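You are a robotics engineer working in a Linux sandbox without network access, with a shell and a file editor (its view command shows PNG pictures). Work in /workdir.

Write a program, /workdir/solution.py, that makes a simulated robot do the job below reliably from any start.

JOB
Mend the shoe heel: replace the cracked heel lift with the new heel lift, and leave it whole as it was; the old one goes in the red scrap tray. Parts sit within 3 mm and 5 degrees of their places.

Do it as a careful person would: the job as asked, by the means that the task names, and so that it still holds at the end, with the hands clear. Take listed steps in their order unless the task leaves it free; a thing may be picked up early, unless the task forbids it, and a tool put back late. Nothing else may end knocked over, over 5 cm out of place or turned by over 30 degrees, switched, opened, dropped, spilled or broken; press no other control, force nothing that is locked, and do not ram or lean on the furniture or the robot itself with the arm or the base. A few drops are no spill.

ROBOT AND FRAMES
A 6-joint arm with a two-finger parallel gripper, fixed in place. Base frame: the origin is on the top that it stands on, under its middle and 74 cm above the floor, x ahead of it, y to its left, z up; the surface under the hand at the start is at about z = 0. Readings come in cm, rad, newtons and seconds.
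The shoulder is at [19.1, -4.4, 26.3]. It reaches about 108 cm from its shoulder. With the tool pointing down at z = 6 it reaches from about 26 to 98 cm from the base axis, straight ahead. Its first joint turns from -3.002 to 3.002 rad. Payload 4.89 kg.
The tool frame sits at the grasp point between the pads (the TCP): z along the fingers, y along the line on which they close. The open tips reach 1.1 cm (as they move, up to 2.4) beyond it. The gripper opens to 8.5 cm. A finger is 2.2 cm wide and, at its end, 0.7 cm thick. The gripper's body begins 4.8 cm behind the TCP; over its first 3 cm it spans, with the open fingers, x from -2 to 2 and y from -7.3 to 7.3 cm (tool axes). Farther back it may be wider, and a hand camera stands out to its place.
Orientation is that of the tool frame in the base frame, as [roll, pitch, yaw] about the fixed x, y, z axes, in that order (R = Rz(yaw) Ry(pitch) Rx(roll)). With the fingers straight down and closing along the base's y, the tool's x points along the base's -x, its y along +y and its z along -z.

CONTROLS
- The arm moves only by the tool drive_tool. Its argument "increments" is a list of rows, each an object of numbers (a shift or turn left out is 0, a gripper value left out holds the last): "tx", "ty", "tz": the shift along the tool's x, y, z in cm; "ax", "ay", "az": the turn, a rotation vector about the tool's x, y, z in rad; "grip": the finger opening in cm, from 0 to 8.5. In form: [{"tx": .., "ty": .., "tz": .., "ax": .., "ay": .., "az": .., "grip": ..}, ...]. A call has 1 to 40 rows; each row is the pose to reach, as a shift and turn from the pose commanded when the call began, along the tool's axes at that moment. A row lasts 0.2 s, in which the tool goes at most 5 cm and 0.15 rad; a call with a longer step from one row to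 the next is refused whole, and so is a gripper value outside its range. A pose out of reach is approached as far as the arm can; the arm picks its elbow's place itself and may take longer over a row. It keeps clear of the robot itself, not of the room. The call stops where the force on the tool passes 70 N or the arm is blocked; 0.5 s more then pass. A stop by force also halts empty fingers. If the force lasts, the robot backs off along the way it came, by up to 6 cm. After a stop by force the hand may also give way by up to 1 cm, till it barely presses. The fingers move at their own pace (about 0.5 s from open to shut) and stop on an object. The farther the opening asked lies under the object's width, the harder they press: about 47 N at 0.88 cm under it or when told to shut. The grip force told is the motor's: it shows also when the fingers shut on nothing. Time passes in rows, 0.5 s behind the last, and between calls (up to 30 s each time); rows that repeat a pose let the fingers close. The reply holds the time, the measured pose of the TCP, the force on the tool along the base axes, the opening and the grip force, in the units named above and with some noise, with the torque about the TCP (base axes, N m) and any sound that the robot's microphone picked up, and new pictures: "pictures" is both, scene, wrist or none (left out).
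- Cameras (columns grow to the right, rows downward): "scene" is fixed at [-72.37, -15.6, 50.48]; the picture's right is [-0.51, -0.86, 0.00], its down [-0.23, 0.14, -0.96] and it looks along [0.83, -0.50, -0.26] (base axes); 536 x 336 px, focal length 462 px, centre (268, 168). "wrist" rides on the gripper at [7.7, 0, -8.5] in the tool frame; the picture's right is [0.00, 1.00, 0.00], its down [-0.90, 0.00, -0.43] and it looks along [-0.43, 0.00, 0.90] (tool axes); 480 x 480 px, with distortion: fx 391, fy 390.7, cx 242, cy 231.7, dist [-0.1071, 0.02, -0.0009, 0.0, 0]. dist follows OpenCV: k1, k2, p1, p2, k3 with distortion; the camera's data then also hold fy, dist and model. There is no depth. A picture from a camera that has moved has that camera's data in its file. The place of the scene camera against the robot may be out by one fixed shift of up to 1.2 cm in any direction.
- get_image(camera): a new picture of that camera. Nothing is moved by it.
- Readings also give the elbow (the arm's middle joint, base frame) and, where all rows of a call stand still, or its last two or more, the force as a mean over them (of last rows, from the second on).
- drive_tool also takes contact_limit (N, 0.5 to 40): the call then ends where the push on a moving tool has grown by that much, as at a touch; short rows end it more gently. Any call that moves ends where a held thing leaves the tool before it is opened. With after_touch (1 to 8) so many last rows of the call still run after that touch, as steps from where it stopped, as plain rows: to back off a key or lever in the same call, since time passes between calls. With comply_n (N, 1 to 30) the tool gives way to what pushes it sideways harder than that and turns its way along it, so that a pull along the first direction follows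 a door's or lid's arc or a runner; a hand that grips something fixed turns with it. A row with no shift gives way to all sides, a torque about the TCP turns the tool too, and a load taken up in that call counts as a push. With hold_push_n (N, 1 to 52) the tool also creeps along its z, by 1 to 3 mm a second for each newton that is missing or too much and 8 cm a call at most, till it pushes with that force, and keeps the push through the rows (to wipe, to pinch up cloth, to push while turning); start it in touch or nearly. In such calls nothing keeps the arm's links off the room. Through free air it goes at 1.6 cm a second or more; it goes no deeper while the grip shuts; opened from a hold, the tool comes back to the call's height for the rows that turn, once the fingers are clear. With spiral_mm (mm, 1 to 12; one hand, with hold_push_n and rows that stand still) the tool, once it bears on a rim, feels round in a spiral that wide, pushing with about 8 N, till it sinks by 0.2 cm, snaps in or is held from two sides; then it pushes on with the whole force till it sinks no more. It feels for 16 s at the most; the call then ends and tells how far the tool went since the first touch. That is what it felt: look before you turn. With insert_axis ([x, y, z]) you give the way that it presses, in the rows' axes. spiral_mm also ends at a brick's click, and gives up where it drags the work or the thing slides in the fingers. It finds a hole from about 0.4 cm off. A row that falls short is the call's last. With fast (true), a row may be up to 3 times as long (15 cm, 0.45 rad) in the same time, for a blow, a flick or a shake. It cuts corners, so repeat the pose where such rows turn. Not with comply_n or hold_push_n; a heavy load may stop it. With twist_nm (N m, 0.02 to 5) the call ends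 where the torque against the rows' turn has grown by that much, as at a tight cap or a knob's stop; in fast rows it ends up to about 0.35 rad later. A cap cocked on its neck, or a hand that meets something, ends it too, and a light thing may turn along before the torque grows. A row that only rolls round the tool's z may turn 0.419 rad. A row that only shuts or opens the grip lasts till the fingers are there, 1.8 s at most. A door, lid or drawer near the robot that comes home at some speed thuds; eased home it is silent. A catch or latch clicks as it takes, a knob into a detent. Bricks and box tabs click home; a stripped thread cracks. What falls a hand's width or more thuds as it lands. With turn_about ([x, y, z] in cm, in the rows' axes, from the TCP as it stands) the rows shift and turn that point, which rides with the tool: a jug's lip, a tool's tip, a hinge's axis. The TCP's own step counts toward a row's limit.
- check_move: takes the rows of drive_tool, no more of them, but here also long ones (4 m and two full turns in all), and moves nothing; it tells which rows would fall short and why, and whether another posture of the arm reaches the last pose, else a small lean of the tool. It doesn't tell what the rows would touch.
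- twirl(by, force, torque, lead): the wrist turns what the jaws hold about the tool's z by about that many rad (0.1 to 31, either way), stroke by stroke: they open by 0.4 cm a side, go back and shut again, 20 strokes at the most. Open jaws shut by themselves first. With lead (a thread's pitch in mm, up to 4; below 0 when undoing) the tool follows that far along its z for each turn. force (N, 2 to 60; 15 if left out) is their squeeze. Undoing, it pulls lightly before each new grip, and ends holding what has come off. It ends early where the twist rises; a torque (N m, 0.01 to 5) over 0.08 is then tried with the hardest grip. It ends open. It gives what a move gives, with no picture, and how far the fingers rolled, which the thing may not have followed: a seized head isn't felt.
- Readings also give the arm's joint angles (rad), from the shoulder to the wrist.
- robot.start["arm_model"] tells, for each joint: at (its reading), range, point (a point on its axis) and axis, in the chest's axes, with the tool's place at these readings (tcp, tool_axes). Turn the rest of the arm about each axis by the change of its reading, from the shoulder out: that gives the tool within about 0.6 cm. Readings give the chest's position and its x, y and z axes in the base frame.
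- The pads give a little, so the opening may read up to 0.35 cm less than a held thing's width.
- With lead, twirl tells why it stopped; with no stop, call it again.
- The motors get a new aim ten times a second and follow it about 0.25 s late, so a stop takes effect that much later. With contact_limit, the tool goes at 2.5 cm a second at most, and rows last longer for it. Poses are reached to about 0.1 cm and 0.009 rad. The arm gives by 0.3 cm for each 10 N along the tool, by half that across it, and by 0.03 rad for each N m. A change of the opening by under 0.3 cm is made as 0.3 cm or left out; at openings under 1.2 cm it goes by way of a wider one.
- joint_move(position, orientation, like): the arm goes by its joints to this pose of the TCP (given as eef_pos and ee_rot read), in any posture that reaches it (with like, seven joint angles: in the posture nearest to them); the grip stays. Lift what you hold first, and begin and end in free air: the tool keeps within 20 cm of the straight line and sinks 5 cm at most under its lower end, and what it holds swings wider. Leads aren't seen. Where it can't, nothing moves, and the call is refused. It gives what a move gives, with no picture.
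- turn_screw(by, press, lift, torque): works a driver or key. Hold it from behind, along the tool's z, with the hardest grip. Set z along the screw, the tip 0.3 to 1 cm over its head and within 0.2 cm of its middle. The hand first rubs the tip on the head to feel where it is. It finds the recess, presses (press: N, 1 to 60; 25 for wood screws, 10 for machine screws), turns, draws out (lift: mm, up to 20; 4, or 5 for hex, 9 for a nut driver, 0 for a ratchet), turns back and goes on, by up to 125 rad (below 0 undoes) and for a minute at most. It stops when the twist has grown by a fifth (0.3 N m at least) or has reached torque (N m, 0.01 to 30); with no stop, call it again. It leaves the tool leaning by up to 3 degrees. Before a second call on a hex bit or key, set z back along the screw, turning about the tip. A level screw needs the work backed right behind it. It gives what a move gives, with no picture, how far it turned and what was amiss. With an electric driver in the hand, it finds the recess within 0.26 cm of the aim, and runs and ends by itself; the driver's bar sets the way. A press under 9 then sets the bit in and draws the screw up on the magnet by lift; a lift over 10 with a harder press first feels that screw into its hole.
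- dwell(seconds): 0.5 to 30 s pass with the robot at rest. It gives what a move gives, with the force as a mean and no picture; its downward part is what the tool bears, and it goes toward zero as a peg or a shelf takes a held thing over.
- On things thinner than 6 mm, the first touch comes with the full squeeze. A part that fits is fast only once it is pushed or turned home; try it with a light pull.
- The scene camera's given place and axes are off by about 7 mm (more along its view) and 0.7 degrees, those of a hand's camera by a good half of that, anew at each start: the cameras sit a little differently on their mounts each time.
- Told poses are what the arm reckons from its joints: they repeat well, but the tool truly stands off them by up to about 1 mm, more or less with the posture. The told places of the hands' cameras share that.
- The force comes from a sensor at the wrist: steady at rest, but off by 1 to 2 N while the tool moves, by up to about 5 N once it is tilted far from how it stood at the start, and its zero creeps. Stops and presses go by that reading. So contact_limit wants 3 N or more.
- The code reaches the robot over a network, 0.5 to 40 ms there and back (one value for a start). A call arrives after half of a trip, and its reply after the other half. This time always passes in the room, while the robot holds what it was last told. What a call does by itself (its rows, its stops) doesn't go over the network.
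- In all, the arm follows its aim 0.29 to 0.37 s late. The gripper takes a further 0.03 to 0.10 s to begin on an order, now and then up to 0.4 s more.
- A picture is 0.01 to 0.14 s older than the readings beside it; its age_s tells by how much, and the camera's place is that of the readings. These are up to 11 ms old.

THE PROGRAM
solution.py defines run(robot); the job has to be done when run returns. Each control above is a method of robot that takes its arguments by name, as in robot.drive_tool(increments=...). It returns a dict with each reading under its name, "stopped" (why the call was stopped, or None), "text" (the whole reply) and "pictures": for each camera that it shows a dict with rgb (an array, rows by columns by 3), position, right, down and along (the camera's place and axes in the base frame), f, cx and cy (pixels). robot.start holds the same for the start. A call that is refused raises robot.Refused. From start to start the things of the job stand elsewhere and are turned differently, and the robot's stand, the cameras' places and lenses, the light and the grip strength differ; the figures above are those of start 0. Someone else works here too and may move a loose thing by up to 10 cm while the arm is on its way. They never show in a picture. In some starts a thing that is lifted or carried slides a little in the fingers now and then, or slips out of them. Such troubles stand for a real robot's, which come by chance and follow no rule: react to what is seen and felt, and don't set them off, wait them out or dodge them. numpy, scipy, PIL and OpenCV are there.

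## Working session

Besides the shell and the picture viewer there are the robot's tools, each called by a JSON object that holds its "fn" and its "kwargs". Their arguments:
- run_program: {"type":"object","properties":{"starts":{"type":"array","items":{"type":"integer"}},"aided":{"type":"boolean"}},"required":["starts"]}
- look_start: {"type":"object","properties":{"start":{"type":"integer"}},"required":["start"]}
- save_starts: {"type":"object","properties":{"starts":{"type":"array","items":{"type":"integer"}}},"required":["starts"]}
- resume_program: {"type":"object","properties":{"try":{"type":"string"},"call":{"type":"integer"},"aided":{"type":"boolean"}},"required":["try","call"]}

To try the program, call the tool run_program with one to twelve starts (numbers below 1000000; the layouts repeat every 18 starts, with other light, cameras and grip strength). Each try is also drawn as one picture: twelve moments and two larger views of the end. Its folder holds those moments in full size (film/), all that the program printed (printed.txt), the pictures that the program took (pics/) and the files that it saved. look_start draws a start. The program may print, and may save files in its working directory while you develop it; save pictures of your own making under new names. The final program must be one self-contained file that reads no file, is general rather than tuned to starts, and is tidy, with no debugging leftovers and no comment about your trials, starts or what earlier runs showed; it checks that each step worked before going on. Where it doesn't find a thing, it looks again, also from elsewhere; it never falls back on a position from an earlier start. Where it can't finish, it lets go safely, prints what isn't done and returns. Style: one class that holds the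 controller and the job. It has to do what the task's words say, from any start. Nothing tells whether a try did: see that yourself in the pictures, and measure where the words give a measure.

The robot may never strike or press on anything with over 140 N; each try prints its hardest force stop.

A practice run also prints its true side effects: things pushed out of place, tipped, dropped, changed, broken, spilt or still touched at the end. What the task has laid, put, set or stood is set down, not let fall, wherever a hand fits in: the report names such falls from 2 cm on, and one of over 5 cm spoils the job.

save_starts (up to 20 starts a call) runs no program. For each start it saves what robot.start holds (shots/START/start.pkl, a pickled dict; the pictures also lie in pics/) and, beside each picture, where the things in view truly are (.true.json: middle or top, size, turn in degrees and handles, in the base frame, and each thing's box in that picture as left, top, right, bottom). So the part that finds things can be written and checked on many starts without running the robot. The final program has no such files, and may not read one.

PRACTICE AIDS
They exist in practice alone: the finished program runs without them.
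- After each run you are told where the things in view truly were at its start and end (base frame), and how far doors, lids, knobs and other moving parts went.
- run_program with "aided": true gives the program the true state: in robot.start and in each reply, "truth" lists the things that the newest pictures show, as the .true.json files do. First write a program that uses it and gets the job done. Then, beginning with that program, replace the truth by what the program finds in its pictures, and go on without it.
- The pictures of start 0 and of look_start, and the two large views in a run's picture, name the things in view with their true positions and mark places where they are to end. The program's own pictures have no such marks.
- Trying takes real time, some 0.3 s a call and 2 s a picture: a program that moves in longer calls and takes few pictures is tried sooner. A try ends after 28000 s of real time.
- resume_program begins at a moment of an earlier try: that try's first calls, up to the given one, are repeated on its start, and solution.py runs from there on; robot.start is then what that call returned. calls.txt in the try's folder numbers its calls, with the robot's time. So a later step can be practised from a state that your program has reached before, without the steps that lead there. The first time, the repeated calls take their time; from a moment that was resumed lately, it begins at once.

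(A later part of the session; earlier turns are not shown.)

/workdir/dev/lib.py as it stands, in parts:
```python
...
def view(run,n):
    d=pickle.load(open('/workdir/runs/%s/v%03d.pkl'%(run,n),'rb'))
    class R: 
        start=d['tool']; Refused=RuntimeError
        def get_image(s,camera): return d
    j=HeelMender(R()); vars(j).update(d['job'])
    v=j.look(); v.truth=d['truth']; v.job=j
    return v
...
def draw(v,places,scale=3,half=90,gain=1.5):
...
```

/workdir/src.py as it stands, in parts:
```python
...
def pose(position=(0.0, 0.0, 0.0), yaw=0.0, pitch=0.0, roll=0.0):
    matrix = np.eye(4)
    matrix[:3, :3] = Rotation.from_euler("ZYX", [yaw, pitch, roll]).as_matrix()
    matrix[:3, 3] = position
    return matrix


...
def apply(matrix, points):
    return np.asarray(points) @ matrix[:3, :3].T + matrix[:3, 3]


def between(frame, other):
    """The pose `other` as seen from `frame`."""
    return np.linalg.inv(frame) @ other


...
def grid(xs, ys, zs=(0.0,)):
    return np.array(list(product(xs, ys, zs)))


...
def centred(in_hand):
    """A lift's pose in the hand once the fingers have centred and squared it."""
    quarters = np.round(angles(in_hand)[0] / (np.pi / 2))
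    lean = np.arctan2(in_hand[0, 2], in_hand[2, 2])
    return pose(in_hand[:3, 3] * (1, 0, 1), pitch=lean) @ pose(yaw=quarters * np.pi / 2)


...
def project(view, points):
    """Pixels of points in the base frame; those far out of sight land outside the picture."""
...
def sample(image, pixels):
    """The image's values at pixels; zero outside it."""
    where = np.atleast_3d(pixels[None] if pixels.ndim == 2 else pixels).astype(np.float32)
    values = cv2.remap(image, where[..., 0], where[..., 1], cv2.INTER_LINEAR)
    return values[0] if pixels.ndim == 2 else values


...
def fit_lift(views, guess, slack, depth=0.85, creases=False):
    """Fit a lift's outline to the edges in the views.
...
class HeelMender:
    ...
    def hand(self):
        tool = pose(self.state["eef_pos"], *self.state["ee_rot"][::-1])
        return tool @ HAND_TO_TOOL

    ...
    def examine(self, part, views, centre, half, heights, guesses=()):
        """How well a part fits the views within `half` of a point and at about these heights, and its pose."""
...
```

```bash
cd /workdir; echo 64; grep -E "TRUTH black|stroke ->|pick_up RAISED|\* drive| place |rest " runs/027_start64/log.txt | awk '$1>50' | cut -c1-130 | head -34; echo 65;  grep -E "TRUTH black|TRUE IN|in_hand|tread|stroke ->|put_on RAISED|press_home RAISED|\* drive| place " runs/027_start65/log.txt | awk '$1>400' | cut -c1-170 | head -36; echo 67; grep -B4 -m1 "hand's way" runs/027_start67/log.txt | cut -c1-190
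```

```text
64
 57    88      TRUTH black rubber heel tip S[3.16 -0.72 15.13|0.1 0.0 0.0] tilt 79
 63    96    rest (view57, view60, view63) -> (0.68, S[3.55 -0.83 14.67|-1.6 78.6 -1.7])
 63    96 place S[3.55 -0.83 14.67|-1.6 78.6 -1.7] ['cracked heel lift', 'pale heel lift', 'dark heel lift']
 67   110   begin_stroke -> S[8.25 -0.82 18.14|-158.3 -0.8 -0.0] (1.5s)
 69   115      * drive_tool S[3.90 -0.76 18.32|-158.3 -0.6 0.1] F [-1.2, -0.1, 2.9] w 1.48 0.0 ['stopped in row 12: the force on t
 69   115 pick_up RAISED Trouble('the rubber heel tip could not be gripped where it lay')
 74   120      TRUTH black rubber heel tip S[3.46 -0.62 15.13|0.1 0.0 0.0] tilt 53
 80   128    rest (view74, view77, view80) -> (0.70, S[-0.03 0.01 14.81|-1.3 -0.0 0.0])
 92   145    rest (view86, view89, view92) -> (0.61, S[-2.32 -1.27 -1.28|-174.7 -54.9 -4.3])
107   166    rest (view101, view104, view107) -> (0.60, S[3.97 -0.79 16.71|-0.2 16.3 -0.2])
107   166 place S[3.97 -0.79 16.71|-0.2 16.3 -0.2] ['cracked heel lift', 'pale heel lift', 'dark heel lift']
112   187 pick_up RAISED Trouble('the rubber heel tip is not where it was')
122   198    rest (view116, view119, view122) -> (0.60, S[-0.01 0.01 14.84|-0.0 -0.0 -0.0])
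134   220    rest (view128, view131, view134) -> (0.51, S[7.31 -1.77 0.62|-90.6 0.0 0.0])
146   242    rest (view140, view143, view146) -> (0.65, S[14.08 15.74 1.55|-54.0 -52.1 -34.3])
155   266    rest (view149, view152, view155) -> (0.56, S[0.02 0.04 14.88|0.3 0.0 0.0])
167   286    rest (view161, view164, view167) -> (0.81, S[1.15 -2.06 -1.98|106.0 54.1 13.5])
185   312    rest (view179, view182, view185) -> (0.59, S[-0.48 -2.45 -1.42|-121.2 -54.7 25.1])
200   335    rest (view194, view197, view200) -> (0.63, S[9.28 -0.60 -2.53|-88.5 22.1 85.8])
212   356    rest (view206, view209, view212) -> (0.55, S[-1.69 -2.07 0.84|178.3 -4.7 3.5])
224   378    rest (view218, view221, view224) -> (0.50, S[-3.43 -0.56 2.94|179.6 64.9 -0.3])
236   397    rest (view230, view233, view236) -> (0.88, S[31.47 -56.71 -1.32|7.7 -10.8 54.8])
238   410      * drive_tool S[-1.72 -31.26 20.42|-81.6 -0.4 -0.1] F [0.2, -0.8, 0.2] w 8.47 0.1 ['out of reach, approached as far 
239   411      * drive_tool S[-2.48 -31.00 20.37|-80.8 0.0 -0.4] F [0.3, -0.4, 0.5] w 8.47 0.0 ['out of reach, approached as far a
240   412      * drive_tool S[-3.09 -30.71 20.46|-80.3 -0.1 -0.4] F [0.1, -0.8, 0.5] w 8.47 0.1 ['out of reach, approached as far 
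241   413      * drive_tool S[-3.69 -30.45 20.48|-79.2 0.0 -0.9] F [0.0, -0.6, 0.5] w 8.47 0.0 ['out of reach, approached as far a
514   436    rest (view508, view511, view514) -> (0.63, S[-2.61 1.86 -1.09|-83.8 9.7 -62.0])
526   458    rest (view520, view523, view526) -> (0.53, S[-1.79 1.94 1.11|179.8 -0.0 0.0])
535   482    rest (view529, view532, view535) -> (0.52, S[4.65 -0.04 14.82|74.4 -77.8 -74.7])
547   510    rest (view541, view544, view547) -> (0.56, S[-1.85 -1.92 0.85|-90.2 -8.0 -0.9])
559   531    rest (view553, view556, view559) -> (0.33, S[15.07 15.71 4.29|-66.2 -49.3 27.5])
577   563    rest (view571, view574, view577) -> (0.53, S[-1.72 -2.00 1.06|180.0 0.0 -0.0])
589   581    rest (view583, view586, view589) -> (0.99, S[28.59 -53.84 2.20|155.9 -29.1 -47.1])
603   600    rest (view595, view599, view603) -> (0.56, S[-1.33 -57.94 3.95|-168.7 28.7 -67.5])
65
406   780     TRUE IN HAND B[-0.84 0.01 -1.42|-0.0 2.5 -0.2] tilt 178
408   791      * drive_tool S[-11.29 3.94 2.48|-0.0 -2.5 -0.3] F [-0.4, 0.0, 0.7] w 5.02 40.7 ['stopped in row 16: the force on the tool changed by as much as was ask']
417   811    in_hand B[-0.71 0.00 -1.45|0.0 0.0 0.0] hand S[-11.28 3.96 2.44|0.1 -0.0 0.0]
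420   817     TRUE IN HAND B[-0.77 -0.03 -1.43|-0.0 -0.0 -0.0] tilt 180
420   817  in_hand B[-0.66 0.00 -1.46|0.0 2.0 0.0] hand S[0.73 -8.98 20.46|-0.0 -0.0 0.0]
420   817  tread False
437   822       TRUE IN HAND B[-0.72 -0.03 -1.43|-0.1 2.3 -0.0] tilt 178
439   833        * drive_tool S[-10.45 -9.59 2.56|135.0 -1.7 0.0] F [0.1, -0.2, 0.8] w 4.75 39.0 ['stopped in row 15: the force on the tool changed by as much as was ask'
446   858       TRUTH black rubber heel tip S[-9.94 -10.10 1.02|135.0 0.0 -0.0] tilt 180
448   862    in_hand B[0.98 0.00 -1.14|180.0 50.2 0.0] hand S[-9.92 -10.26 2.48|-45.0 50.2 -0.1]
515   877       TRUE IN HAND B[1.72 0.04 -1.03|-77.6 10.1 -38.8] tilt 90
518   891        * drive_tool S[-16.95 -9.07 2.80|135.1 -39.7 0.1] F [-0.4, 2.2, 2.9] w 4.75 39.3 ['stopped in row 16: the force on the tool changed by as much as was ask
521   898       * drive_tool S[-8.76 -17.23 20.51|117.7 -39.8 0.3] F [-1.3, 1.5, 2.3] w 6.61 0.1 ['out of reach, approached as far as the arm can: row 3 (row 3: the arm '
522   899       * drive_tool S[-8.76 -17.23 20.50|117.7 -39.8 0.3] F [-1.5, 1.3, 2.4] w 6.61 0.1 ['out of reach, approached as far as the arm can: row 1 (row 1: the arm '
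523   900       * drive_tool S[-8.76 -17.23 20.50|117.7 -39.8 0.3] F [-1.5, 1.5, 2.2] w 6.61 0.1 ['out of reach, approached as far as the arm can: row 1 (row 1: the arm '
524   901       * drive_tool S[-8.76 -17.23 20.50|117.7 -39.8 0.3] F [-1.2, 1.2, 2.3] w 6.61 0.1 ['out of reach, approached as far as the arm can: row 1 (row 1: the arm '
524   901 put_on RAISED Trouble('the hand did not get where it should')
528   905      TRUTH black rubber heel tip S[-18.34 -7.69 3.12|135.0 0.0 -0.0] tilt 90
534   913 place S[-18.00 -7.96 2.76|-30.0 89.5 14.8] ['new heel lift', 'pale heel lift', 'dark heel lift']
538   930   begin_stroke -> S[-14.71 -11.23 6.23|154.9 -0.5 -0.0] (1.5s)
545   947      TRUTH black rubber heel tip S[-20.64 -5.39 1.02|-45.0 -0.0 0.0] tilt 180
551   956 place S[-20.61 -5.37 1.00|-44.8 -0.0 0.0] ['new heel lift', 'pale heel lift', 'dark heel lift']
558   972    in_hand B[-0.71 0.00 -1.44|0.0 0.1 0.0] hand S[-20.09 -5.87 2.44|-44.7 -0.1 -0.0]
561   979     TRUE IN HAND B[-0.75 -0.02 -1.49|-0.1 -0.2 0.1] tilt 180
561   979  in_hand B[-0.69 0.00 -1.46|0.0 2.3 0.0] hand S[0.71 -8.99 20.42|0.0 0.2 -0.1]
561   979  tread False
578   984       TRUE IN HAND B[-0.69 -0.02 -1.53|-0.1 2.1 -0.1] tilt 178
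580   996        * drive_tool S[-10.42 -9.48 2.54|135.0 -2.0 0.1] F [0.6, -0.1, 0.2] w 4.75 39.2 ['stopped in row 15: the force on the tool changed by as much as was ask'
587  1020       TRUTH black rubber heel tip S[-9.94 -10.00 1.02|135.0 0.0 -0.0] tilt 180
589  1025    in_hand B[1.01 0.00 -1.09|180.0 50.3 0.0] hand S[-9.85 -10.03 2.47|-44.8 50.3 0.3]
597  1039       TRUE IN HAND B[1.62 -0.00 -1.04|-112.4 -17.3 -36.2] tilt 90
600  1053        * drive_tool S[-8.95 -11.04 2.88|135.0 -39.8 -0.1] F [-0.5, 1.4, 3.2] w 4.75 39.3 ['stopped in row 15: the force on the tool changed by as much as was as
603  1061       * drive_tool S[-3.10 -16.78 20.53|100.1 -39.6 0.2] F [-1.4, 0.6, 1.5] w 6.61 0.1 ['out of reach, approached as far as the arm can: row 6 (row 6: the arm '
604  1062       * drive_tool S[-3.12 -16.78 20.52|100.1 -39.6 0.3] F [-1.5, 0.6, 1.2] w 6.61 0.2 ['out of reach, approached as far as the arm can: row 1 (row 1: the arm '
605  1063       * drive_tool S[-3.12 -16.78 20.51|100.1 -39.6 0.3] F [-1.4, 0.6, 1.4] w 6.61 0.0 ['out of reach, approached as far as the arm can: row 1 (row 1: the arm '
606  1064       * drive_tool S[-3.12 -16.78 20.52|100.1 -39.6 0.3] F [-1.5, 0.6, 1.5] w 6.61 0.1 ['out of reach, approached as far as the arm can: row 1 (row 1: the arm '
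67
213   336  take(pale heel lift, S[4.79 0.05 14.97|-142.9 21.8 8.1], 6.60)
217   345   fit (view217) S[6.07 0.70 13.58|-144.9 7.6 7.6] -> (0.84, S[6.08 0.73 13.57|-144.7 7.5 7.6])
217   345   colour [ 0.15  0.31 -0.12] pale heel lift
218   348      * drive_tool S[4.72 0.09 15.25|-142.9 21.7 7.6] F [-2.0, 0.2, 3.3] w 6.64 0.1 ['stopped in row 11: the force on the tool changed by as much as was ask']
218   348  take RAISED Trouble("something was in the hand's way")
```

```bash
cd /workdir; cat > /tmp/a.py <<'E'
import sys,glob; sys.path.insert(0,'dev')
from lib import *
ns=sorted(int(x.split('/v')[-1][:-4]) for x in glob.glob('runs/027_start64/v*.pkl'))
import re
L=[l for l in open('runs/027_start64/log.txt') if 'examine(rubber' in l and '[ ' in l or 'examine(rubber' in l]
rows=[]
for l in L:
    m=re.search(r'view(\d+), view(\d+), view(\d+)\), \[(.*)\]',l)
    if m and float(m[4].split()[2])>20: rows.append([int(m[i]) for i in (1,2,3)])
out=[]
for r in (rows[0],rows[-2]):
    vs=[view('027_start64',n) for n in r]; p=vs[0].job.shoe@pose((2.5,0,14.5),0,0)@pose((0,0,-30)); c=vs[0].job.shoe@pose((2.5,0,14.5))
    out.append(np.hstack([draw(v,[c],2,100) for v in vs]))
cv2.imwrite('view/f.png',np.vstack(out))
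E
python3 /tmp/a.py
```

```text
(no output)
```

View /workdir/view/f.png

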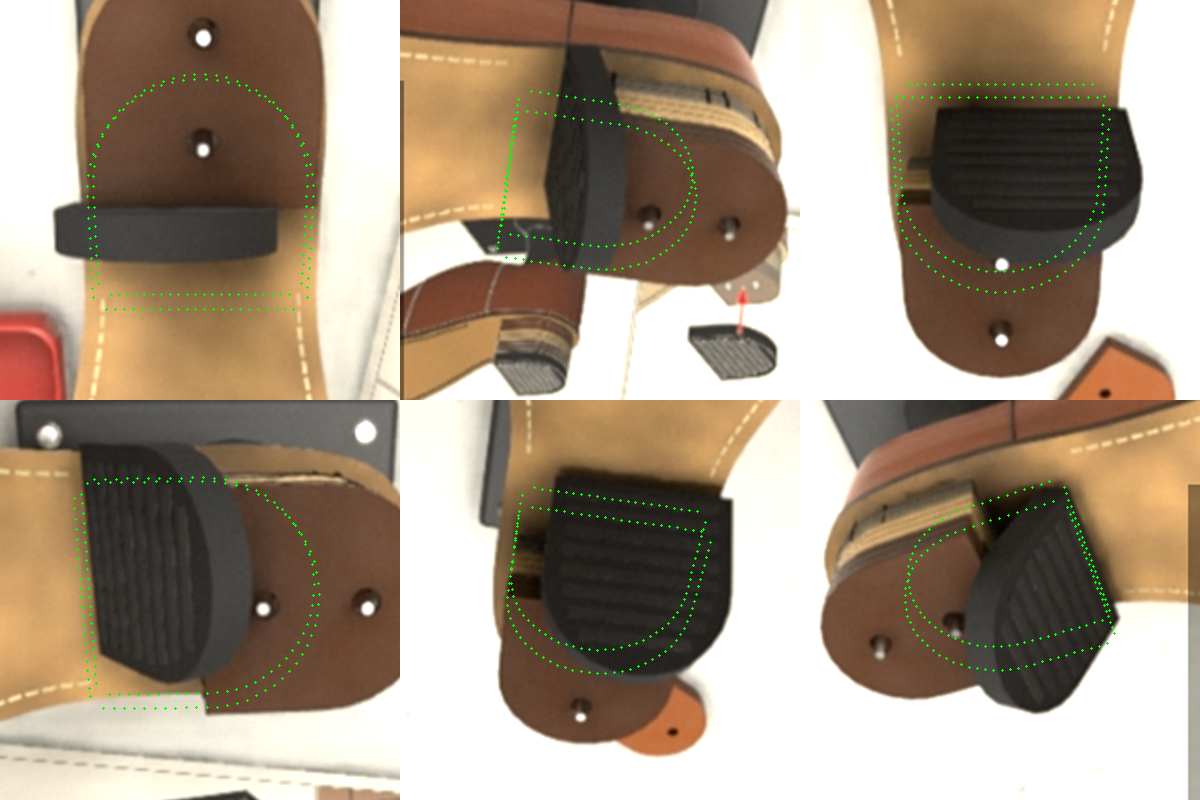

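```bash
cd /workdir; grep -E "TRUTH black|TRUE IN|tread|put_on RAISED|press_home|\* drive" runs/027_start65/log.txt | awk '($1>360 && $1<404) || $1>668' | cut -c1-170; cat > /tmp/a.py <<'E'
import sys,glob,re,os; sys.path.insert(0,'dev')
from lib import *
ims=[]
for r in sorted(os.listdir('runs')):
    if not os.path.exists('runs/%s/log.txt'%r) or int(r[:3])<17: continue
    L=open('runs/%s/log.txt'%r).read().split('\n')
    for i,l in enumerate(L):
        if ' tread ' in l:
            n=int(l.split()[0]); t=[k for k in L[i-8:i] if 'TRUE IN HAND' in k and int(k.split()[0])==n]
            if not t or not os.path.exists('runs/%s/v%03d.pkl'%(r,n)): continue
            v=view(r,n); j=v.job
            sh,seen=fit_lift([v],j.hand@j.in_hand,(0.5,0.2,0.05,1e-4,0.1,1e-4)); place=j.hand@centred(between(j.hand,seen))
            along=np.arange(-1.6,2.0,0.05); pts=grid(along,(-1.2,-0.9,-0.6,0.6,0.9,1.2))
            prof=sample(v.rgb,project(v,apply(place,pts))).reshape(len(along),-1).mean(axis=1)
            rip=prof-np.polyval(np.polyfit(along,prof,2),along)
            up=int(t[0].split()[-1])<90; val=rip.std()/(prof.mean()+10)
            ims.append((up,val,r,n,v,place))
print('up',sorted(round(float(x[1]),3) for x in ims if x[0])); print('down',sorted(round(float(x[1]),3) for x in ims if not x[0]))
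a=sorted([x for x in ims if x[0]],key=lambda x:x[1])[:3]+sorted([x for x in ims if not x[0]],key=lambda x:-x[1])[:3]
print([x[:4] for x in a]); cv2.imwrite('view/f.png',np.hstack([draw(x[4],[x[5]],1,120,2.5) for x in a]))
pickle.dump([(x[0],x[2],x[3],x[5]) for x in ims],open('dev/treads.pkl','wb'))
E
python3 /tmp/a.py
```

```text
362   665      * drive_tool S[0.67 -0.02 16.24|-0.1 -0.7 -0.0] F [0.1, -0.2, 0.0] w 5.02 36.4 ['stopped in row 20: the force on the tool changed by as much as was ask']
375   689     TRUE IN HAND B[-0.76 -0.01 -1.44|-0.1 -0.1 0.0] tilt 180
375   689  tread True
377   694      * drive_tool S[0.63 0.03 17.83|-0.0 -2.3 0.1] F [0.1, -0.4, 0.2] w 5.02 40.9 ['stopped in row 9: the force on the tool changed by as much as was aske']
378   711      * drive_tool S[0.65 -0.03 17.72|-0.4 -2.2 -0.3] F [-3.7, 2.1, 8.1] w 5.02 40.8 []
378   711 put_on RAISED Trouble('the rubber heel tip did not go on the pins')
383   715     TRUE IN HAND B[-0.77 -0.04 -1.40|-0.1 2.4 -0.0] tilt 180
385   727      * drive_tool S[-11.31 3.96 2.44|0.1 -2.4 0.0] F [-0.3, -0.3, 0.7] w 5.02 40.5 ['stopped in row 17: the force on the tool changed by as much as was ask']
392   741       TRUTH black rubber heel tip S[-12.03 3.90 1.02|-0.0 -0.0 0.0] tilt 180
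397   752     TRUE IN HAND B[-0.86 -0.00 -1.43|-0.1 0.0 0.2] tilt 180
397   752  tread True
399   757      * drive_tool S[0.78 -0.02 17.79|0.0 -2.4 0.1] F [-0.4, -0.4, 0.8] w 5.02 40.8 ['stopped in row 10: the force on the tool changed by as much as was ask']
400   775      * drive_tool S[0.80 -0.07 17.77|-0.5 -2.3 0.1] F [-2.1, -0.4, 7.9] w 5.02 40.5 []
400   775 put_on RAISED Trouble('the rubber heel tip did not go on the pins')
674  1198 press_home RAISED Trouble('the rubber heel tip did not snap home')
679  1202     TRUE IN HAND B[-0.88 0.02 -0.93|-0.0 -0.2 0.1] tilt 8
681  1214      * drive_tool S[-11.27 4.04 2.37|-0.0 -0.2 0.2] F [0.2, -0.5, 0.3] w 5.09 38.6 ['stopped in row 16: the force on the tool changed by as much as was ask']
688  1228       TRUTH black rubber heel tip S[-12.13 4.10 1.02|-0.0 -0.0 0.0] tilt 0
693  1239     TRUE IN HAND B[-0.77 -0.00 -1.45|-0.1 -0.1 0.2] tilt 0
693  1239  tread True
695  1245      * drive_tool S[0.68 0.01 17.47|-0.0 -2.0 0.1] F [0.1, -0.6, 0.8] w 5.02 41.1 ['stopped in row 11: the force on the tool changed by as much as was ask']
698  1248      TRUTH black rubber heel tip S[-0.03 -0.01 15.92|-0.0 -0.0 0.0] tilt 0
698  1248 press_home()
701  1255     * drive_tool S[0.12 -0.02 18.38|-0.0 -0.3 0.0] F [0.3, -0.3, 0.1] w 1.48 0.0 ['stopped in row 17: the force on the tool changed by as much as was ask']
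702  1256     * drive_tool S[0.15 -0.01 18.35|-0.0 0.1 0.0] F [0.0, 1.7, 8.7] w 1.48 0.1 []
703  1258     * drive_tool S[0.20 -0.01 18.32|-0.0 -0.1 0.1] F [0.9, 2.4, 16.6] w 1.48 0.4 []
704  1259     * drive_tool S[0.20 -0.01 18.30|-0.0 -0.1 0.1] F [0.5, 4.3, 22.8] w 1.52 0.9 []
705  1261     * drive_tool S[0.20 -0.02 18.29|-0.0 -0.2 0.1] F [0.3, 6.9, 31.3] w 1.52 1.8 []
706  1262     * drive_tool S[0.12 0.03 18.18|0.1 -0.1 -0.0] F [0.1, 10.7, 38.3] w 1.56 3.1 ['heard: snap']
711  1272     * drive_tool S[0.12 0.04 18.25|-0.0 -0.0 -0.0] F [0.1, -0.6, 0.6] w 1.48 0.1 ['stopped in row 19: the force on the tool changed by as much as was ask']
714  1275     TRUTH black rubber heel tip S[-0.03 -0.01 15.82|-0.0 -0.0 0.0] tilt 0
up [0.062, 0.067, 0.067, 0.068, 0.068, 0.069, 0.07, 0.071, 0.071, 0.071, 0.072, 0.072, 0.073, 0.073, 0.075, 0.075, 0.075, 0.076, 0.076, 0.076, 0.077, 0.078, 0.079, 0.079, 0.081, 0.081, 0.083, 0.088, 0.09, 0.09]
down [0.007, 0.008, 0.009, 0.015, 0.017, 0.017, 0.017, 0.017, 0.018, 0.019, 0.019, 0.02, 0.02, 0.021, 0.021, 0.022, 0.03, 0.032, 0.033, 0.038, 0.039]
[(True, np.float64(0.062344983572423913), '021_start45', 251), (True, np.float64(0.06711354158308586), '021_start47', 242), (True, np.float64(0.0672507750605593), '027_start63', 371), (False, np.float64(0.03866799971856169), '027_start65', 375), (False, np.float64(0.03820177621020727), '027_start65', 397), (False, np.float64(0.03264415112171481), '027_start65', 420)]
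```

View /workdir/view/f.png

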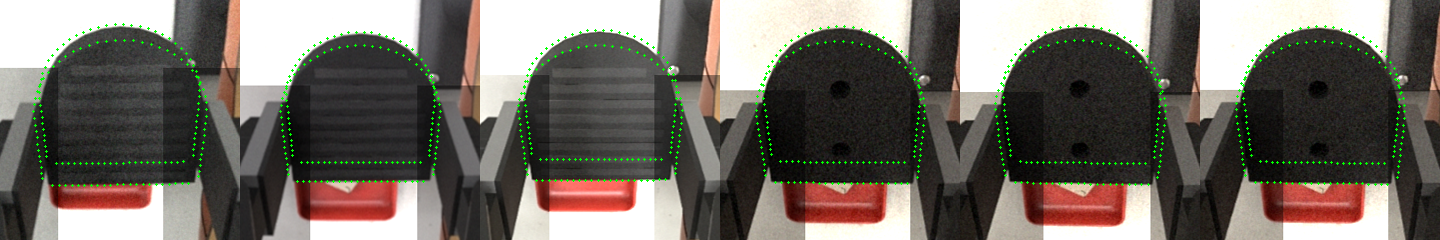

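```bash
cd /workdir && wc -l src.py && sed -n 1,420p src.py
```

```text
1271 src.py
"""Mend a stacked shoe heel.

The layers come off the heel's two pins one by one and are parked on the table, the cracked
lift goes in the scrap tray, and the heel is built up again on the new lift.

Lengths are in cm, angles in rad, forces in N. A pose is a 4 x 4 matrix in the base frame.
A lift's frame lies in the middle of its top face with x toward the straight edge. The shoe's
frame lies on the table under the heel with x toward the toe. The hand's frame lies at the TCP,
with z up the fingers and x the way that the camera looks.
"""
from collections import Counter
from functools import cache
from itertools import combinations, cycle, islice, product
from operator import itemgetter
from types import SimpleNamespace

import cv2
import numpy as np
from scipy.optimize import least_squares
from scipy.spatial import cKDTree
from scipy.spatial.transform import Rotation

TIP, DARK, PALE = "rubber heel tip", "dark heel lift", "pale heel lift"
CRACKED, NEW, TRAY = "cracked heel lift", "new heel lift", "scrap tray"
OLD_STACK = (CRACKED, PALE, DARK, TIP)
NEW_STACK = (NEW, PALE, DARK, TIP)

# Colours against the table's: log(red / green), log(green / blue), log(green); mean and spread.
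COLOURS = {
    TIP: ((0.01, -0.02, -1.5), (0.10, 0.10, 0.6)),
    DARK: ((0.35, 0.27, -1.6), (0.12, 0.12, 0.5)),
    PALE: ((0.17, 0.31, -0.45), (0.10, 0.10, 0.5)),
    CRACKED: ((0.05, 0.09, -0.8), (0.08, 0.08, 0.35)),
    NEW: ((0.49, 0.44, -0.95), (0.13, 0.13, 0.5)),
    "sole": ((0.21, 0.34, -0.35), (0.10, 0.12, 0.5)),
    "upper": ((0.48, 0.33, -1.1), (0.12, 0.10, 0.4)),
    TRAY: ((0.82, 0.06, -1.2), (0.42, 0.12, 1.0)),
}

LIFT_THICKNESS, LIFT_RADIUS, LIFT_HALF_LENGTH = 1.0, 2.5, 2.6
SEAT_HEIGHT, PIN_HEIGHT, HEEL_HEIGHT = 11.8, 15.3, 15.8
SHOE_X = (-3.2, -2.0, 0.0, 6.0, 10.0, 14.5, 18.0, 21.0, 22.4)
SHOE_HALF_WIDTH = (0.8, 2.4, 3.0, 3.0, 3.8, 4.5, 4.0, 2.4, 0.8)
SHOE_BOTTOM = (7.0, 7.0, 7.0, 7.0, 8.0, 11.0, 12.0, 12.5, 13.5)
SHOE_TOP = (11.8, 11.8, 11.8, 12.5, 14.5, 15.5, 15.5, 15.0, 14.5)
PLATE_X, PLATE_HALF_WIDTH, PLATE_TOP = (-4.3, 9.6), 4.4, 1.2
TRAY_HALF, TRAY_RIM, TRAY_FLOOR = (6.5, 4.75), 2.4, 0.4

WIDE, OPEN, EASED, GRIPPING, PRESSING = 8.5, 6.6, 5.8, 4.0, 1.5
FINGER_REACH = ((0.0, 2.0, 4.0, 5.0, 6.0, 7.0, 8.5), (2.44, 2.46, 2.29, 2.13, 1.94, 1.66, 1.13))
GRIP_AHEAD, GRIP_DEPTH = 0.7, 0.75
TRAVEL_HEIGHT, SURVEY_HEIGHT = 20.5, 27.5
OFF_BASE, PAST_TOE = 34.0, 12.0
CAMERA_BEHIND, CAMERA_ABOVE, WRIST_ABOVE = 7.7, 8.5, 24.2
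MOST_STEPS, MOST_REPEATS = 200, 12
CHANCE = np.random.default_rng()


class Trouble(Exception):
    """A step did not work out."""


def pose(position=(0.0, 0.0, 0.0), yaw=0.0, pitch=0.0, roll=0.0):
    matrix = np.eye(4)
    matrix[:3, :3] = Rotation.from_euler("ZYX", [yaw, pitch, roll]).as_matrix()
    matrix[:3, 3] = position
    return matrix


def finger_reach(opening):
    """How far the fingertips stand beyond the TCP."""
    return np.interp(opening, *FINGER_REACH)


def grasp_pose(ahead, yaw=0.0, lean=0.0):
    """The hand's pose in a lift's frame, with the fingertips at its sides and just above its underside."""
    tips = pose((ahead, 0.0, 1.1 * abs(np.sin(lean)) - GRIP_DEPTH), yaw, lean)
    return tips @ pose((0.0, 0.0, finger_reach(2 * LIFT_RADIUS)))


HAND_TO_TOOL = pose(pitch=np.pi)
GRASP, SLANTED_GRASP = grasp_pose(GRIP_AHEAD), grasp_pose(1.4, np.pi, np.radians(50))
FLAT, ON_EDGE = pose((0.0, 0.0, LIFT_THICKNESS)), pose((0.0, 0.0, LIFT_HALF_LENGTH), pitch=np.pi / 2)
OTHER_FACE = pose((0.0, 0.0, -LIFT_THICKNESS), roll=np.pi)
NUDGE = 1e-3
NUDGES = [pose(change[:3], *change[3:]) for change in NUDGE * np.eye(6)]


def angles(matrix):
    return Rotation.from_matrix(matrix[:3, :3]).as_euler("ZYX")


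def raised(matrix, height):
    return pose((0.0, 0.0, height)) @ matrix


def apply(matrix, points):
    return np.asarray(points) @ matrix[:3, :3].T + matrix[:3, 3]


def between(frame, other):
    """The pose `other` as seen from `frame`."""
    return np.linalg.inv(frame) @ other


def wrap(angle):
    return (angle + np.pi) % (2 * np.pi) - np.pi


def unit(vector):
    return vector / np.linalg.norm(vector, axis=-1, keepdims=True)


def bearing(point):
    return np.arctan2(point[1], point[0])


def twist(hand):
    """How far the hand is turned about its fingers out of the arm's plane."""
    wrist = apply(hand, (0.0, 0.0, WRIST_ABOVE))
    across = np.cross((0.0, 0.0, 1.0), wrist)
    return np.arctan2(across @ hand[:3, 0], across @ hand[:3, 1])


def turns(degrees):
    """Angles all round, so many degrees apart."""
    return np.radians(np.arange(0, 360, degrees))


def grid(xs, ys, zs=(0.0,)):
    return np.array(list(product(xs, ys, zs)))


def best(scored):
    """The (score, result) pair with the highest score."""
    return max(scored, key=itemgetter(0), default=(0.0, None))


def ranked(costed):
    """The results of (cost, result) pairs, cheapest first."""
    return [result for _, result in sorted(costed, key=itemgetter(0))]


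def lift_distance(x, y):
    """Signed distance from a lift's outline."""
    round_back = np.hypot(np.minimum(x + LIFT_HALF_LENGTH - LIFT_RADIUS, 0), y) - LIFT_RADIUS
    return np.maximum(round_back, x - LIFT_HALF_LENGTH)


def tray_distance(x, y):
    return np.maximum(abs(x) - TRAY_HALF[0], abs(y) - TRAY_HALF[1])


def sole_distance(x, y):
    sides = abs(y) - np.interp(x, SHOE_X, SHOE_HALF_WIDTH)
    return np.maximum(sides, np.maximum(LIFT_HALF_LENGTH - x, x - SHOE_X[-1]))


@cache
def lift_outline():
    """Points round a lift's top face and their outward normals."""
    turn = np.linspace(0.5 * np.pi, 1.5 * np.pi, 34)
    normals = [(np.cos(a), np.sin(a), 0.0) for a in turn]
    points = [LIFT_RADIUS * np.array(n) + (LIFT_RADIUS - LIFT_HALF_LENGTH, 0, 0) for n in normals]
    for x, side in product(np.linspace(0.15, 2.3, 10), (-1.0, 1.0)):
        points.append((x, side * LIFT_RADIUS, 0.0))
        normals.append((0.0, side, 0.0))
    for y in np.linspace(-2.2, 2.2, 22):
        points.append((LIFT_HALF_LENGTH, y, 0.0))
        normals.append((1.0, 0.0, 0.0))
    return np.array(points), np.array(normals)


def lift_face(margin=0.0):
    """Points that fill a lift's top face, grown by a margin."""
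    points = grid(*[np.arange(-6.0, 6.1, 0.4)] * 2)
    return points[lift_distance(points[:, 0], points[:, 1]) <= margin]


def tray_rim():
    points = grid(np.linspace(-1, 1, 27) * TRAY_HALF[0], np.linspace(-1, 1, 20) * TRAY_HALF[1])
    return points[tray_distance(points[:, 0], points[:, 1]) > -0.6]


def in_shoe(points, layers, margin):
    """Which points lie in the shoe or in so many layers of its heel, with the tops raised by a margin."""
    x, y, z = points.T
    top = np.where(lift_distance(x, y) < 0.2, SEAT_HEIGHT + layers * LIFT_THICKNESS, np.interp(x, SHOE_X, SHOE_TOP))
    half_width = np.interp(x, SHOE_X, SHOE_HALF_WIDTH, left=-1, right=-1)
    return (abs(y) <= half_width) & (z >= np.interp(x, SHOE_X, SHOE_BOTTOM)) & (z <= top + margin)


def shoe_body(layers=4):
    """Points that fill the shoe, its stand and so many layers of the heel."""
    points = grid(np.linspace(SHOE_X[0], SHOE_X[-1], 33), np.arange(-4.5, 4.6, 0.75), np.arange(7.0, 16.1, 1.0))
    plate = grid(np.linspace(*PLATE_X, 24), np.linspace(-1, 1, 16) * PLATE_HALF_WIDTH, (PLATE_TOP,))
    post = grid((0.5, 2.0, 3.5), (-1.5, 0.0, 1.5), np.arange(1.0, 7.0))
    return np.vstack([points[in_shoe(points, layers, 0.5)], plate, post])


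def is_sunk(lift, layers):
    """Whether a lift at this pose in the shoe's frame would stick in the table, the stand or the shoe."""
    points = apply(lift, lift_face(-0.3) - (0.0, 0.0, 0.3))
    x, y, z = points.T
    on_plate = (PLATE_X[0] < x) & (x < PLATE_X[1]) & (abs(y) < PLATE_HALF_WIDTH)
    return np.mean((z < PLATE_TOP * on_plate) | in_shoe(points, layers, -0.3)) > 0.15


def centred(in_hand):
    """A lift's pose in the hand once the fingers have centred and squared it."""
    quarters = np.round(angles(in_hand)[0] / (np.pi / 2))
    lean = np.arctan2(in_hand[0, 2], in_hand[2, 2])
    return pose(in_hand[:3, 3] * (1, 0, 1), pitch=lean) @ pose(yaw=quarters * np.pi / 2)


def clearance(hand, opening, points):
    """How far the hand keeps from the points while it comes along its fingers to this pose."""
    jaw, reach = opening / 2, finger_reach(opening)
    back, front, side, bottom = np.array([
        (-1.1, 1.1, jaw + 0.8, -reach),
        (-1.1, 1.1, jaw + 1.5, 1.0 - reach),
        (-2.0, 2.0, jaw + 3.1, 3.8 - reach),
        (-2.0, 2.0, 6.2 + 0.28 * jaw, 4.0),
        (-3.9, 3.9, 3.9, 7.8),
        (-10.0, 5.6, 1.9, 7.3),
        (-6.0, 6.0, 6.0, 16.0)]).T
    x, y, z = apply(np.linalg.inv(hand), points).T[..., None]
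    gaps = np.array([np.maximum(back - x, x - front), abs(y) - side, bottom - z])
    return (np.linalg.norm(np.maximum(gaps, 0), axis=0) + np.minimum(gaps.max(axis=0), 0)).min(initial=np.inf)


def make_view(picture):
    """A picture with its camera, and its colours taken against the table's."""
    rgb = picture["rgb"].astype(np.float32)
    red, green, blue = np.moveaxis(np.log(cv2.GaussianBlur(rgb, (0, 0), 1.2) + 8), 2, 0)
    colour = np.dstack([red - green, green - blue, green])
    grey = colour[::4, ::4].reshape(-1, 3)
    chroma = np.hypot(grey[:, 0], grey[:, 1])
    grey = grey[chroma <= max(0.27, np.percentile(chroma, 10))]
    colour -= np.median(grey[grey[:, 2] >= np.percentile(grey[:, 2], 45)], axis=0)
    told = np.eye(4)
    told[:3] = np.column_stack([picture[key] for key in ("right", "down", "along", "position")])
    lens = np.array([[picture["f"], 0, picture["cx"]],
                     [0, picture.get("fy", picture["f"]), picture["cy"]], [0, 0, 1]], float)
    return SimpleNamespace(rgb=rgb, colour=colour, told=told, camera=told, lens=lens,
                           distortion=np.array(picture.get("dist", np.zeros(5)), float),
                           clear=np.ones(rgb.shape[:2], np.float32))


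def project(view, points):
    """Pixels of points in the base frame; those far out of sight land outside the picture."""
    local = apply(np.linalg.inv(view.camera), points)
    x, y = np.moveaxis(local[..., :2] / np.maximum(local[..., 2:], 1e-3), -1, 0)
    x, y = np.clip(x, -1.2, 1.2), np.clip(y, -1.2, 1.2)
    k1, k2, p1, p2, k3 = view.distortion
    r = x * x + y * y
    radial = 1 + r * (k1 + r * (k2 + r * k3))
    bent = np.stack([x * radial + 2 * p1 * x * y + p2 * (r + 2 * x * x),
                     y * radial + p1 * (r + 2 * y * y) + 2 * p2 * x * y], axis=-1)
    return bent * np.diag(view.lens)[:2] + view.lens[:2, 2]


def sight_lines(view, pixels):
    """Unit vectors toward pixels, in the camera's frame."""
    flat = cv2.undistortPoints(np.array(pixels, float).reshape(-1, 1, 2), view.lens, view.distortion)
    lines = np.column_stack([flat.reshape(-1, 2), np.ones(len(flat))])
    return lines / np.linalg.norm(lines, axis=1, keepdims=True)


def sample(image, pixels):
    """The image's values at pixels; zero outside it."""
    where = np.atleast_3d(pixels[None] if pixels.ndim == 2 else pixels).astype(np.float32)
    values = cv2.remap(image, where[..., 0], where[..., 1], cv2.INTER_LINEAR)
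    return values[0] if pixels.ndim == 2 else values


def likeness(colour, name):
    mean, spread = np.float32(COLOURS[name])
    return np.exp(-0.5 * (((colour - mean) / spread) ** 2).sum(axis=-1) ** 2 / 3)


def colour_name(view, place):
    """The part that has the colour of this top face; None if there is none."""
    pixels = project(view, apply(place, lift_face(-0.5)))
    colours = sample(view.colour, pixels)[sample(view.clear, pixels) > 0.99]
    if len(colours) < 20:
        return None
    colour = np.median(colours, axis=0)
    distance, name = min((np.linalg.norm((colour - COLOURS[name][0]) / COLOURS[name][1]), name)
                         for name in (*OLD_STACK, NEW))
    return name if distance < 3 else None


def is_bare(view, points):
    """Whether the view shows nothing but table at the points."""
    pixels = project(view, points)
    colours = sample(view.colour, pixels)[sample(view.clear, pixels) > 0.99]
    odd = (abs(colours[:, :2]).max(axis=1) > 0.1) | (colours[:, 2] < -0.8)
    return len(colours) > 0.6 * len(points) and odd.mean() < 0.03


def shows_tread(view, place):
    """Whether the tip's top face is its ribbed one."""
    along = np.arange(-1.6, 2.0, 0.05)
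    points = grid(along, (-1.2, -0.9, -0.6, 0.6, 0.9, 1.2))
    profile = sample(view.rgb, project(view, apply(place, points))).reshape(len(along), -1).mean(axis=1)
    ripple = profile - np.polyval(np.polyfit(along, profile, 2), along)
    return ripple.std() > 0.033 * (profile.mean() + 10)


def match(views, plane, half, step, shapes, yaws, size):
    """Find coloured shapes in a plane, within `half` of its origin.

    `shapes` holds (colour, distance function, width of the rim that is of another colour), and
    none reaches farther than `size`. Returns the best score, at most 1, and its pose.
    """
    margin = int(np.ceil(size / step))
    count = int(np.ceil(half / step)) + margin
    x, y = np.meshgrid(*[np.arange(-count, count + 1) * step] * 2)
    points = apply(plane, np.dstack([x, y, np.zeros_like(x)]))
    pixels = [project(view, points) for view in views]
    seen = [sample(view.clear, at) for view, at in zip(views, pixels)]
    colours = [sample(view.colour, at) for view, at in zip(views, pixels)]
    maps = [sum(s * (likeness(c, name) - 0.5) for s, c in zip(seen, colours)) / np.maximum(sum(seen), 1)
            for name, _, _ in shapes]
    near = (slice(count - margin, count + margin + 1),) * 2
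    found = []
    for yaw in yaws:
        along = x[near] * np.cos(yaw) + y[near] * np.sin(yaw)
        across = y[near] * np.cos(yaw) - x[near] * np.sin(yaw)
        scores = 0
        for values, (_, distance, rim) in zip(maps, shapes):
            away = distance(along, across)
            inside, outside = (away <= 0) & (away > -2 * rim), (away > 0) & (away <= rim)
            kernel = np.float32(inside / inside.sum() - outside / outside.sum())
            scores = scores + cv2.matchTemplate(np.float32(values), kernel, cv2.TM_CCORR) / len(shapes)
        row, column = np.unravel_index(scores.argmax(), scores.shape)
        at = (row + margin, column + margin)
        found.append((float(scores[row, column]), plane @ pose((x[at], y[at], 0.0), yaw)))
    return best(found)


def pattern(name):
    """The shapes, yaws and size by which to match the tray or a lift."""
    if name == TRAY:
        return [(TRAY, tray_distance, 0.9)], turns(6) / 2, 9.2
    return [(name, lift_distance, 0.8)], turns(10), 4.5


def find_edges(view, pixels, normals, reach):
    """How far along the normals the clearest edge lies from each pixel, and how clear it is."""
    steps = np.arange(-reach - 1.5, reach + 1.6, 0.5)
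    line = pixels[:, None] + steps[None, :, None] * normals[:, None]
    aside = (normals[:, ::-1] * (1, -1))[:, None]
    profile = sum(sample(view.rgb, line + shift * aside) for shift in (-1.5, 0, 1.5)) / 3
    level = profile.mean(axis=(1, 2))[:, None, None] + 10
    light = level * ((profile + 10) / level) ** 2 / 2
    slope = np.linalg.norm(light[:, 4:] - light[:, :-4], axis=2)
    steps = steps[2:-2]
    index = (slope * np.exp(-0.5 * (steps / reach) ** 2))[:, 1:-1].argmax(axis=1) + 1
    before, peak, after = (slope[np.arange(len(index)), index + k] for k in (-1, 0, 1))
    shift = np.clip(0.5 * (after - before) / np.maximum(2 * peak - before - after, 1e-3), -1, 1)
    contrast = peak / (level.ravel() + 20)
    return steps[index] + 0.5 * shift, np.clip((contrast - 0.06) / 0.12, 0, 1)


def outline_misfit(view, lift, reach, depth, creases):
    """How far a lift's outline lies from the view's edges, and how that changes with its pose.

    Sides that are in sight end `depth` behind the face in sight. With `creases`, their near edges count too.
    """
    outline, normals = lift_outline()
    face = np.eye(4) if between(lift, view.camera)[2, 3] > -LIFT_THICKNESS / 2 else OTHER_FACE
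    toward = between(lift @ face, view.camera)[:3, 3] - outline
    side_height = depth * view.lens[0, 0] * (toward * normals).sum(axis=1) / (toward ** 2).sum(axis=1)
    creased = creases & (side_height > reach + 1)
    points = apply(face, np.vstack([outline - np.outer(side_height > 0, (0, 0, depth)), outline[creased]]))
    along = np.cross(np.vstack([normals, normals[creased]]) @ face[:3, :3], (0, 0, 0.05))
    pixels = project(view, apply(lift, points))
    across = unit(project(view, apply(lift, points + along)) - pixels + 1e-9)[:, ::-1] * (1, -1)
    slopes = [((project(view, apply(lift @ nudge, points)) - pixels) * across).sum(axis=1) / NUDGE
              for nudge in NUDGES]
    rows = np.column_stack([*find_edges(view, pixels, across, reach), *slopes])
    return rows[sample(view.clear, pixels) > 0.99]


def fit_lift(views, guess, slack, depth=0.85, creases=False):
    """Fit a lift's outline to the edges in the views.

    `slack` tells how far the guess may be out (x, y, z, yaw, pitch, roll). Returns the share of
    the outline that lies on edges, and the pose.
    """
    change, stiffness = np.zeros(6), np.diag(4.0 / np.square(slack))
    for reach in (8, 6, 4, 3, 3, 3):
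        lift = guess @ pose(change[:3], *change[3:])
        rows = np.vstack([outline_misfit(view, lift, reach, depth, creases) for view in views])
        offset, clearness, slope = rows[:, 0], rows[:, 1], rows[:, 2:]
        weighted = slope.T * (clearness / (1 + (offset / (0.3 * reach)) ** 2))
        change += np.linalg.solve(weighted @ slope + stiffness, weighted @ offset - stiffness @ change)
    share = ((abs(offset) < 1.3) & (clearness > 0.3)).sum() / max(len(rows), 20 + 40 * len(views))
    return float(share), guess @ pose(change[:3], *change[3:])


def search_lift(views, guesses, slack):
    """Fit a lift from the guesses turned every way, then from random poses near the best fit so far."""
    found = best(fit_lift(views, guess @ pose(yaw=yaw), slack, creases=True)
                 for guess, yaw in product(guesses, turns(30)))
    for change in CHANCE.normal(0, slack, (int(200 * (1 - found[0])), 6)):
        start = found[1] @ pose(change[:3], *change[3:]) @ pose(yaw=CHANCE.choice([0.0, 0.0, *turns(90)]))
        found = best([found, fit_lift(views, start, slack, creases=True)])
    return found


def fit_resting(views, guesses):
    """Fit a lift that rests near one of the guesses: flat, or else tilted or on edge if that fits better."""
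    found = search_lift(views, guesses, (0.6, 0.6, 0.6, 0.2, 1e-4, 1e-4))
    if found[0] < 0.92:
        tilted = search_lift(views, guesses, (0.4, 0.4, 0.4, 0.15, 0.25, 0.25))
        if tilted[0] > found[0] + 0.04 and tilted[1][2, 2] < 0.995:
            found = tilted
```

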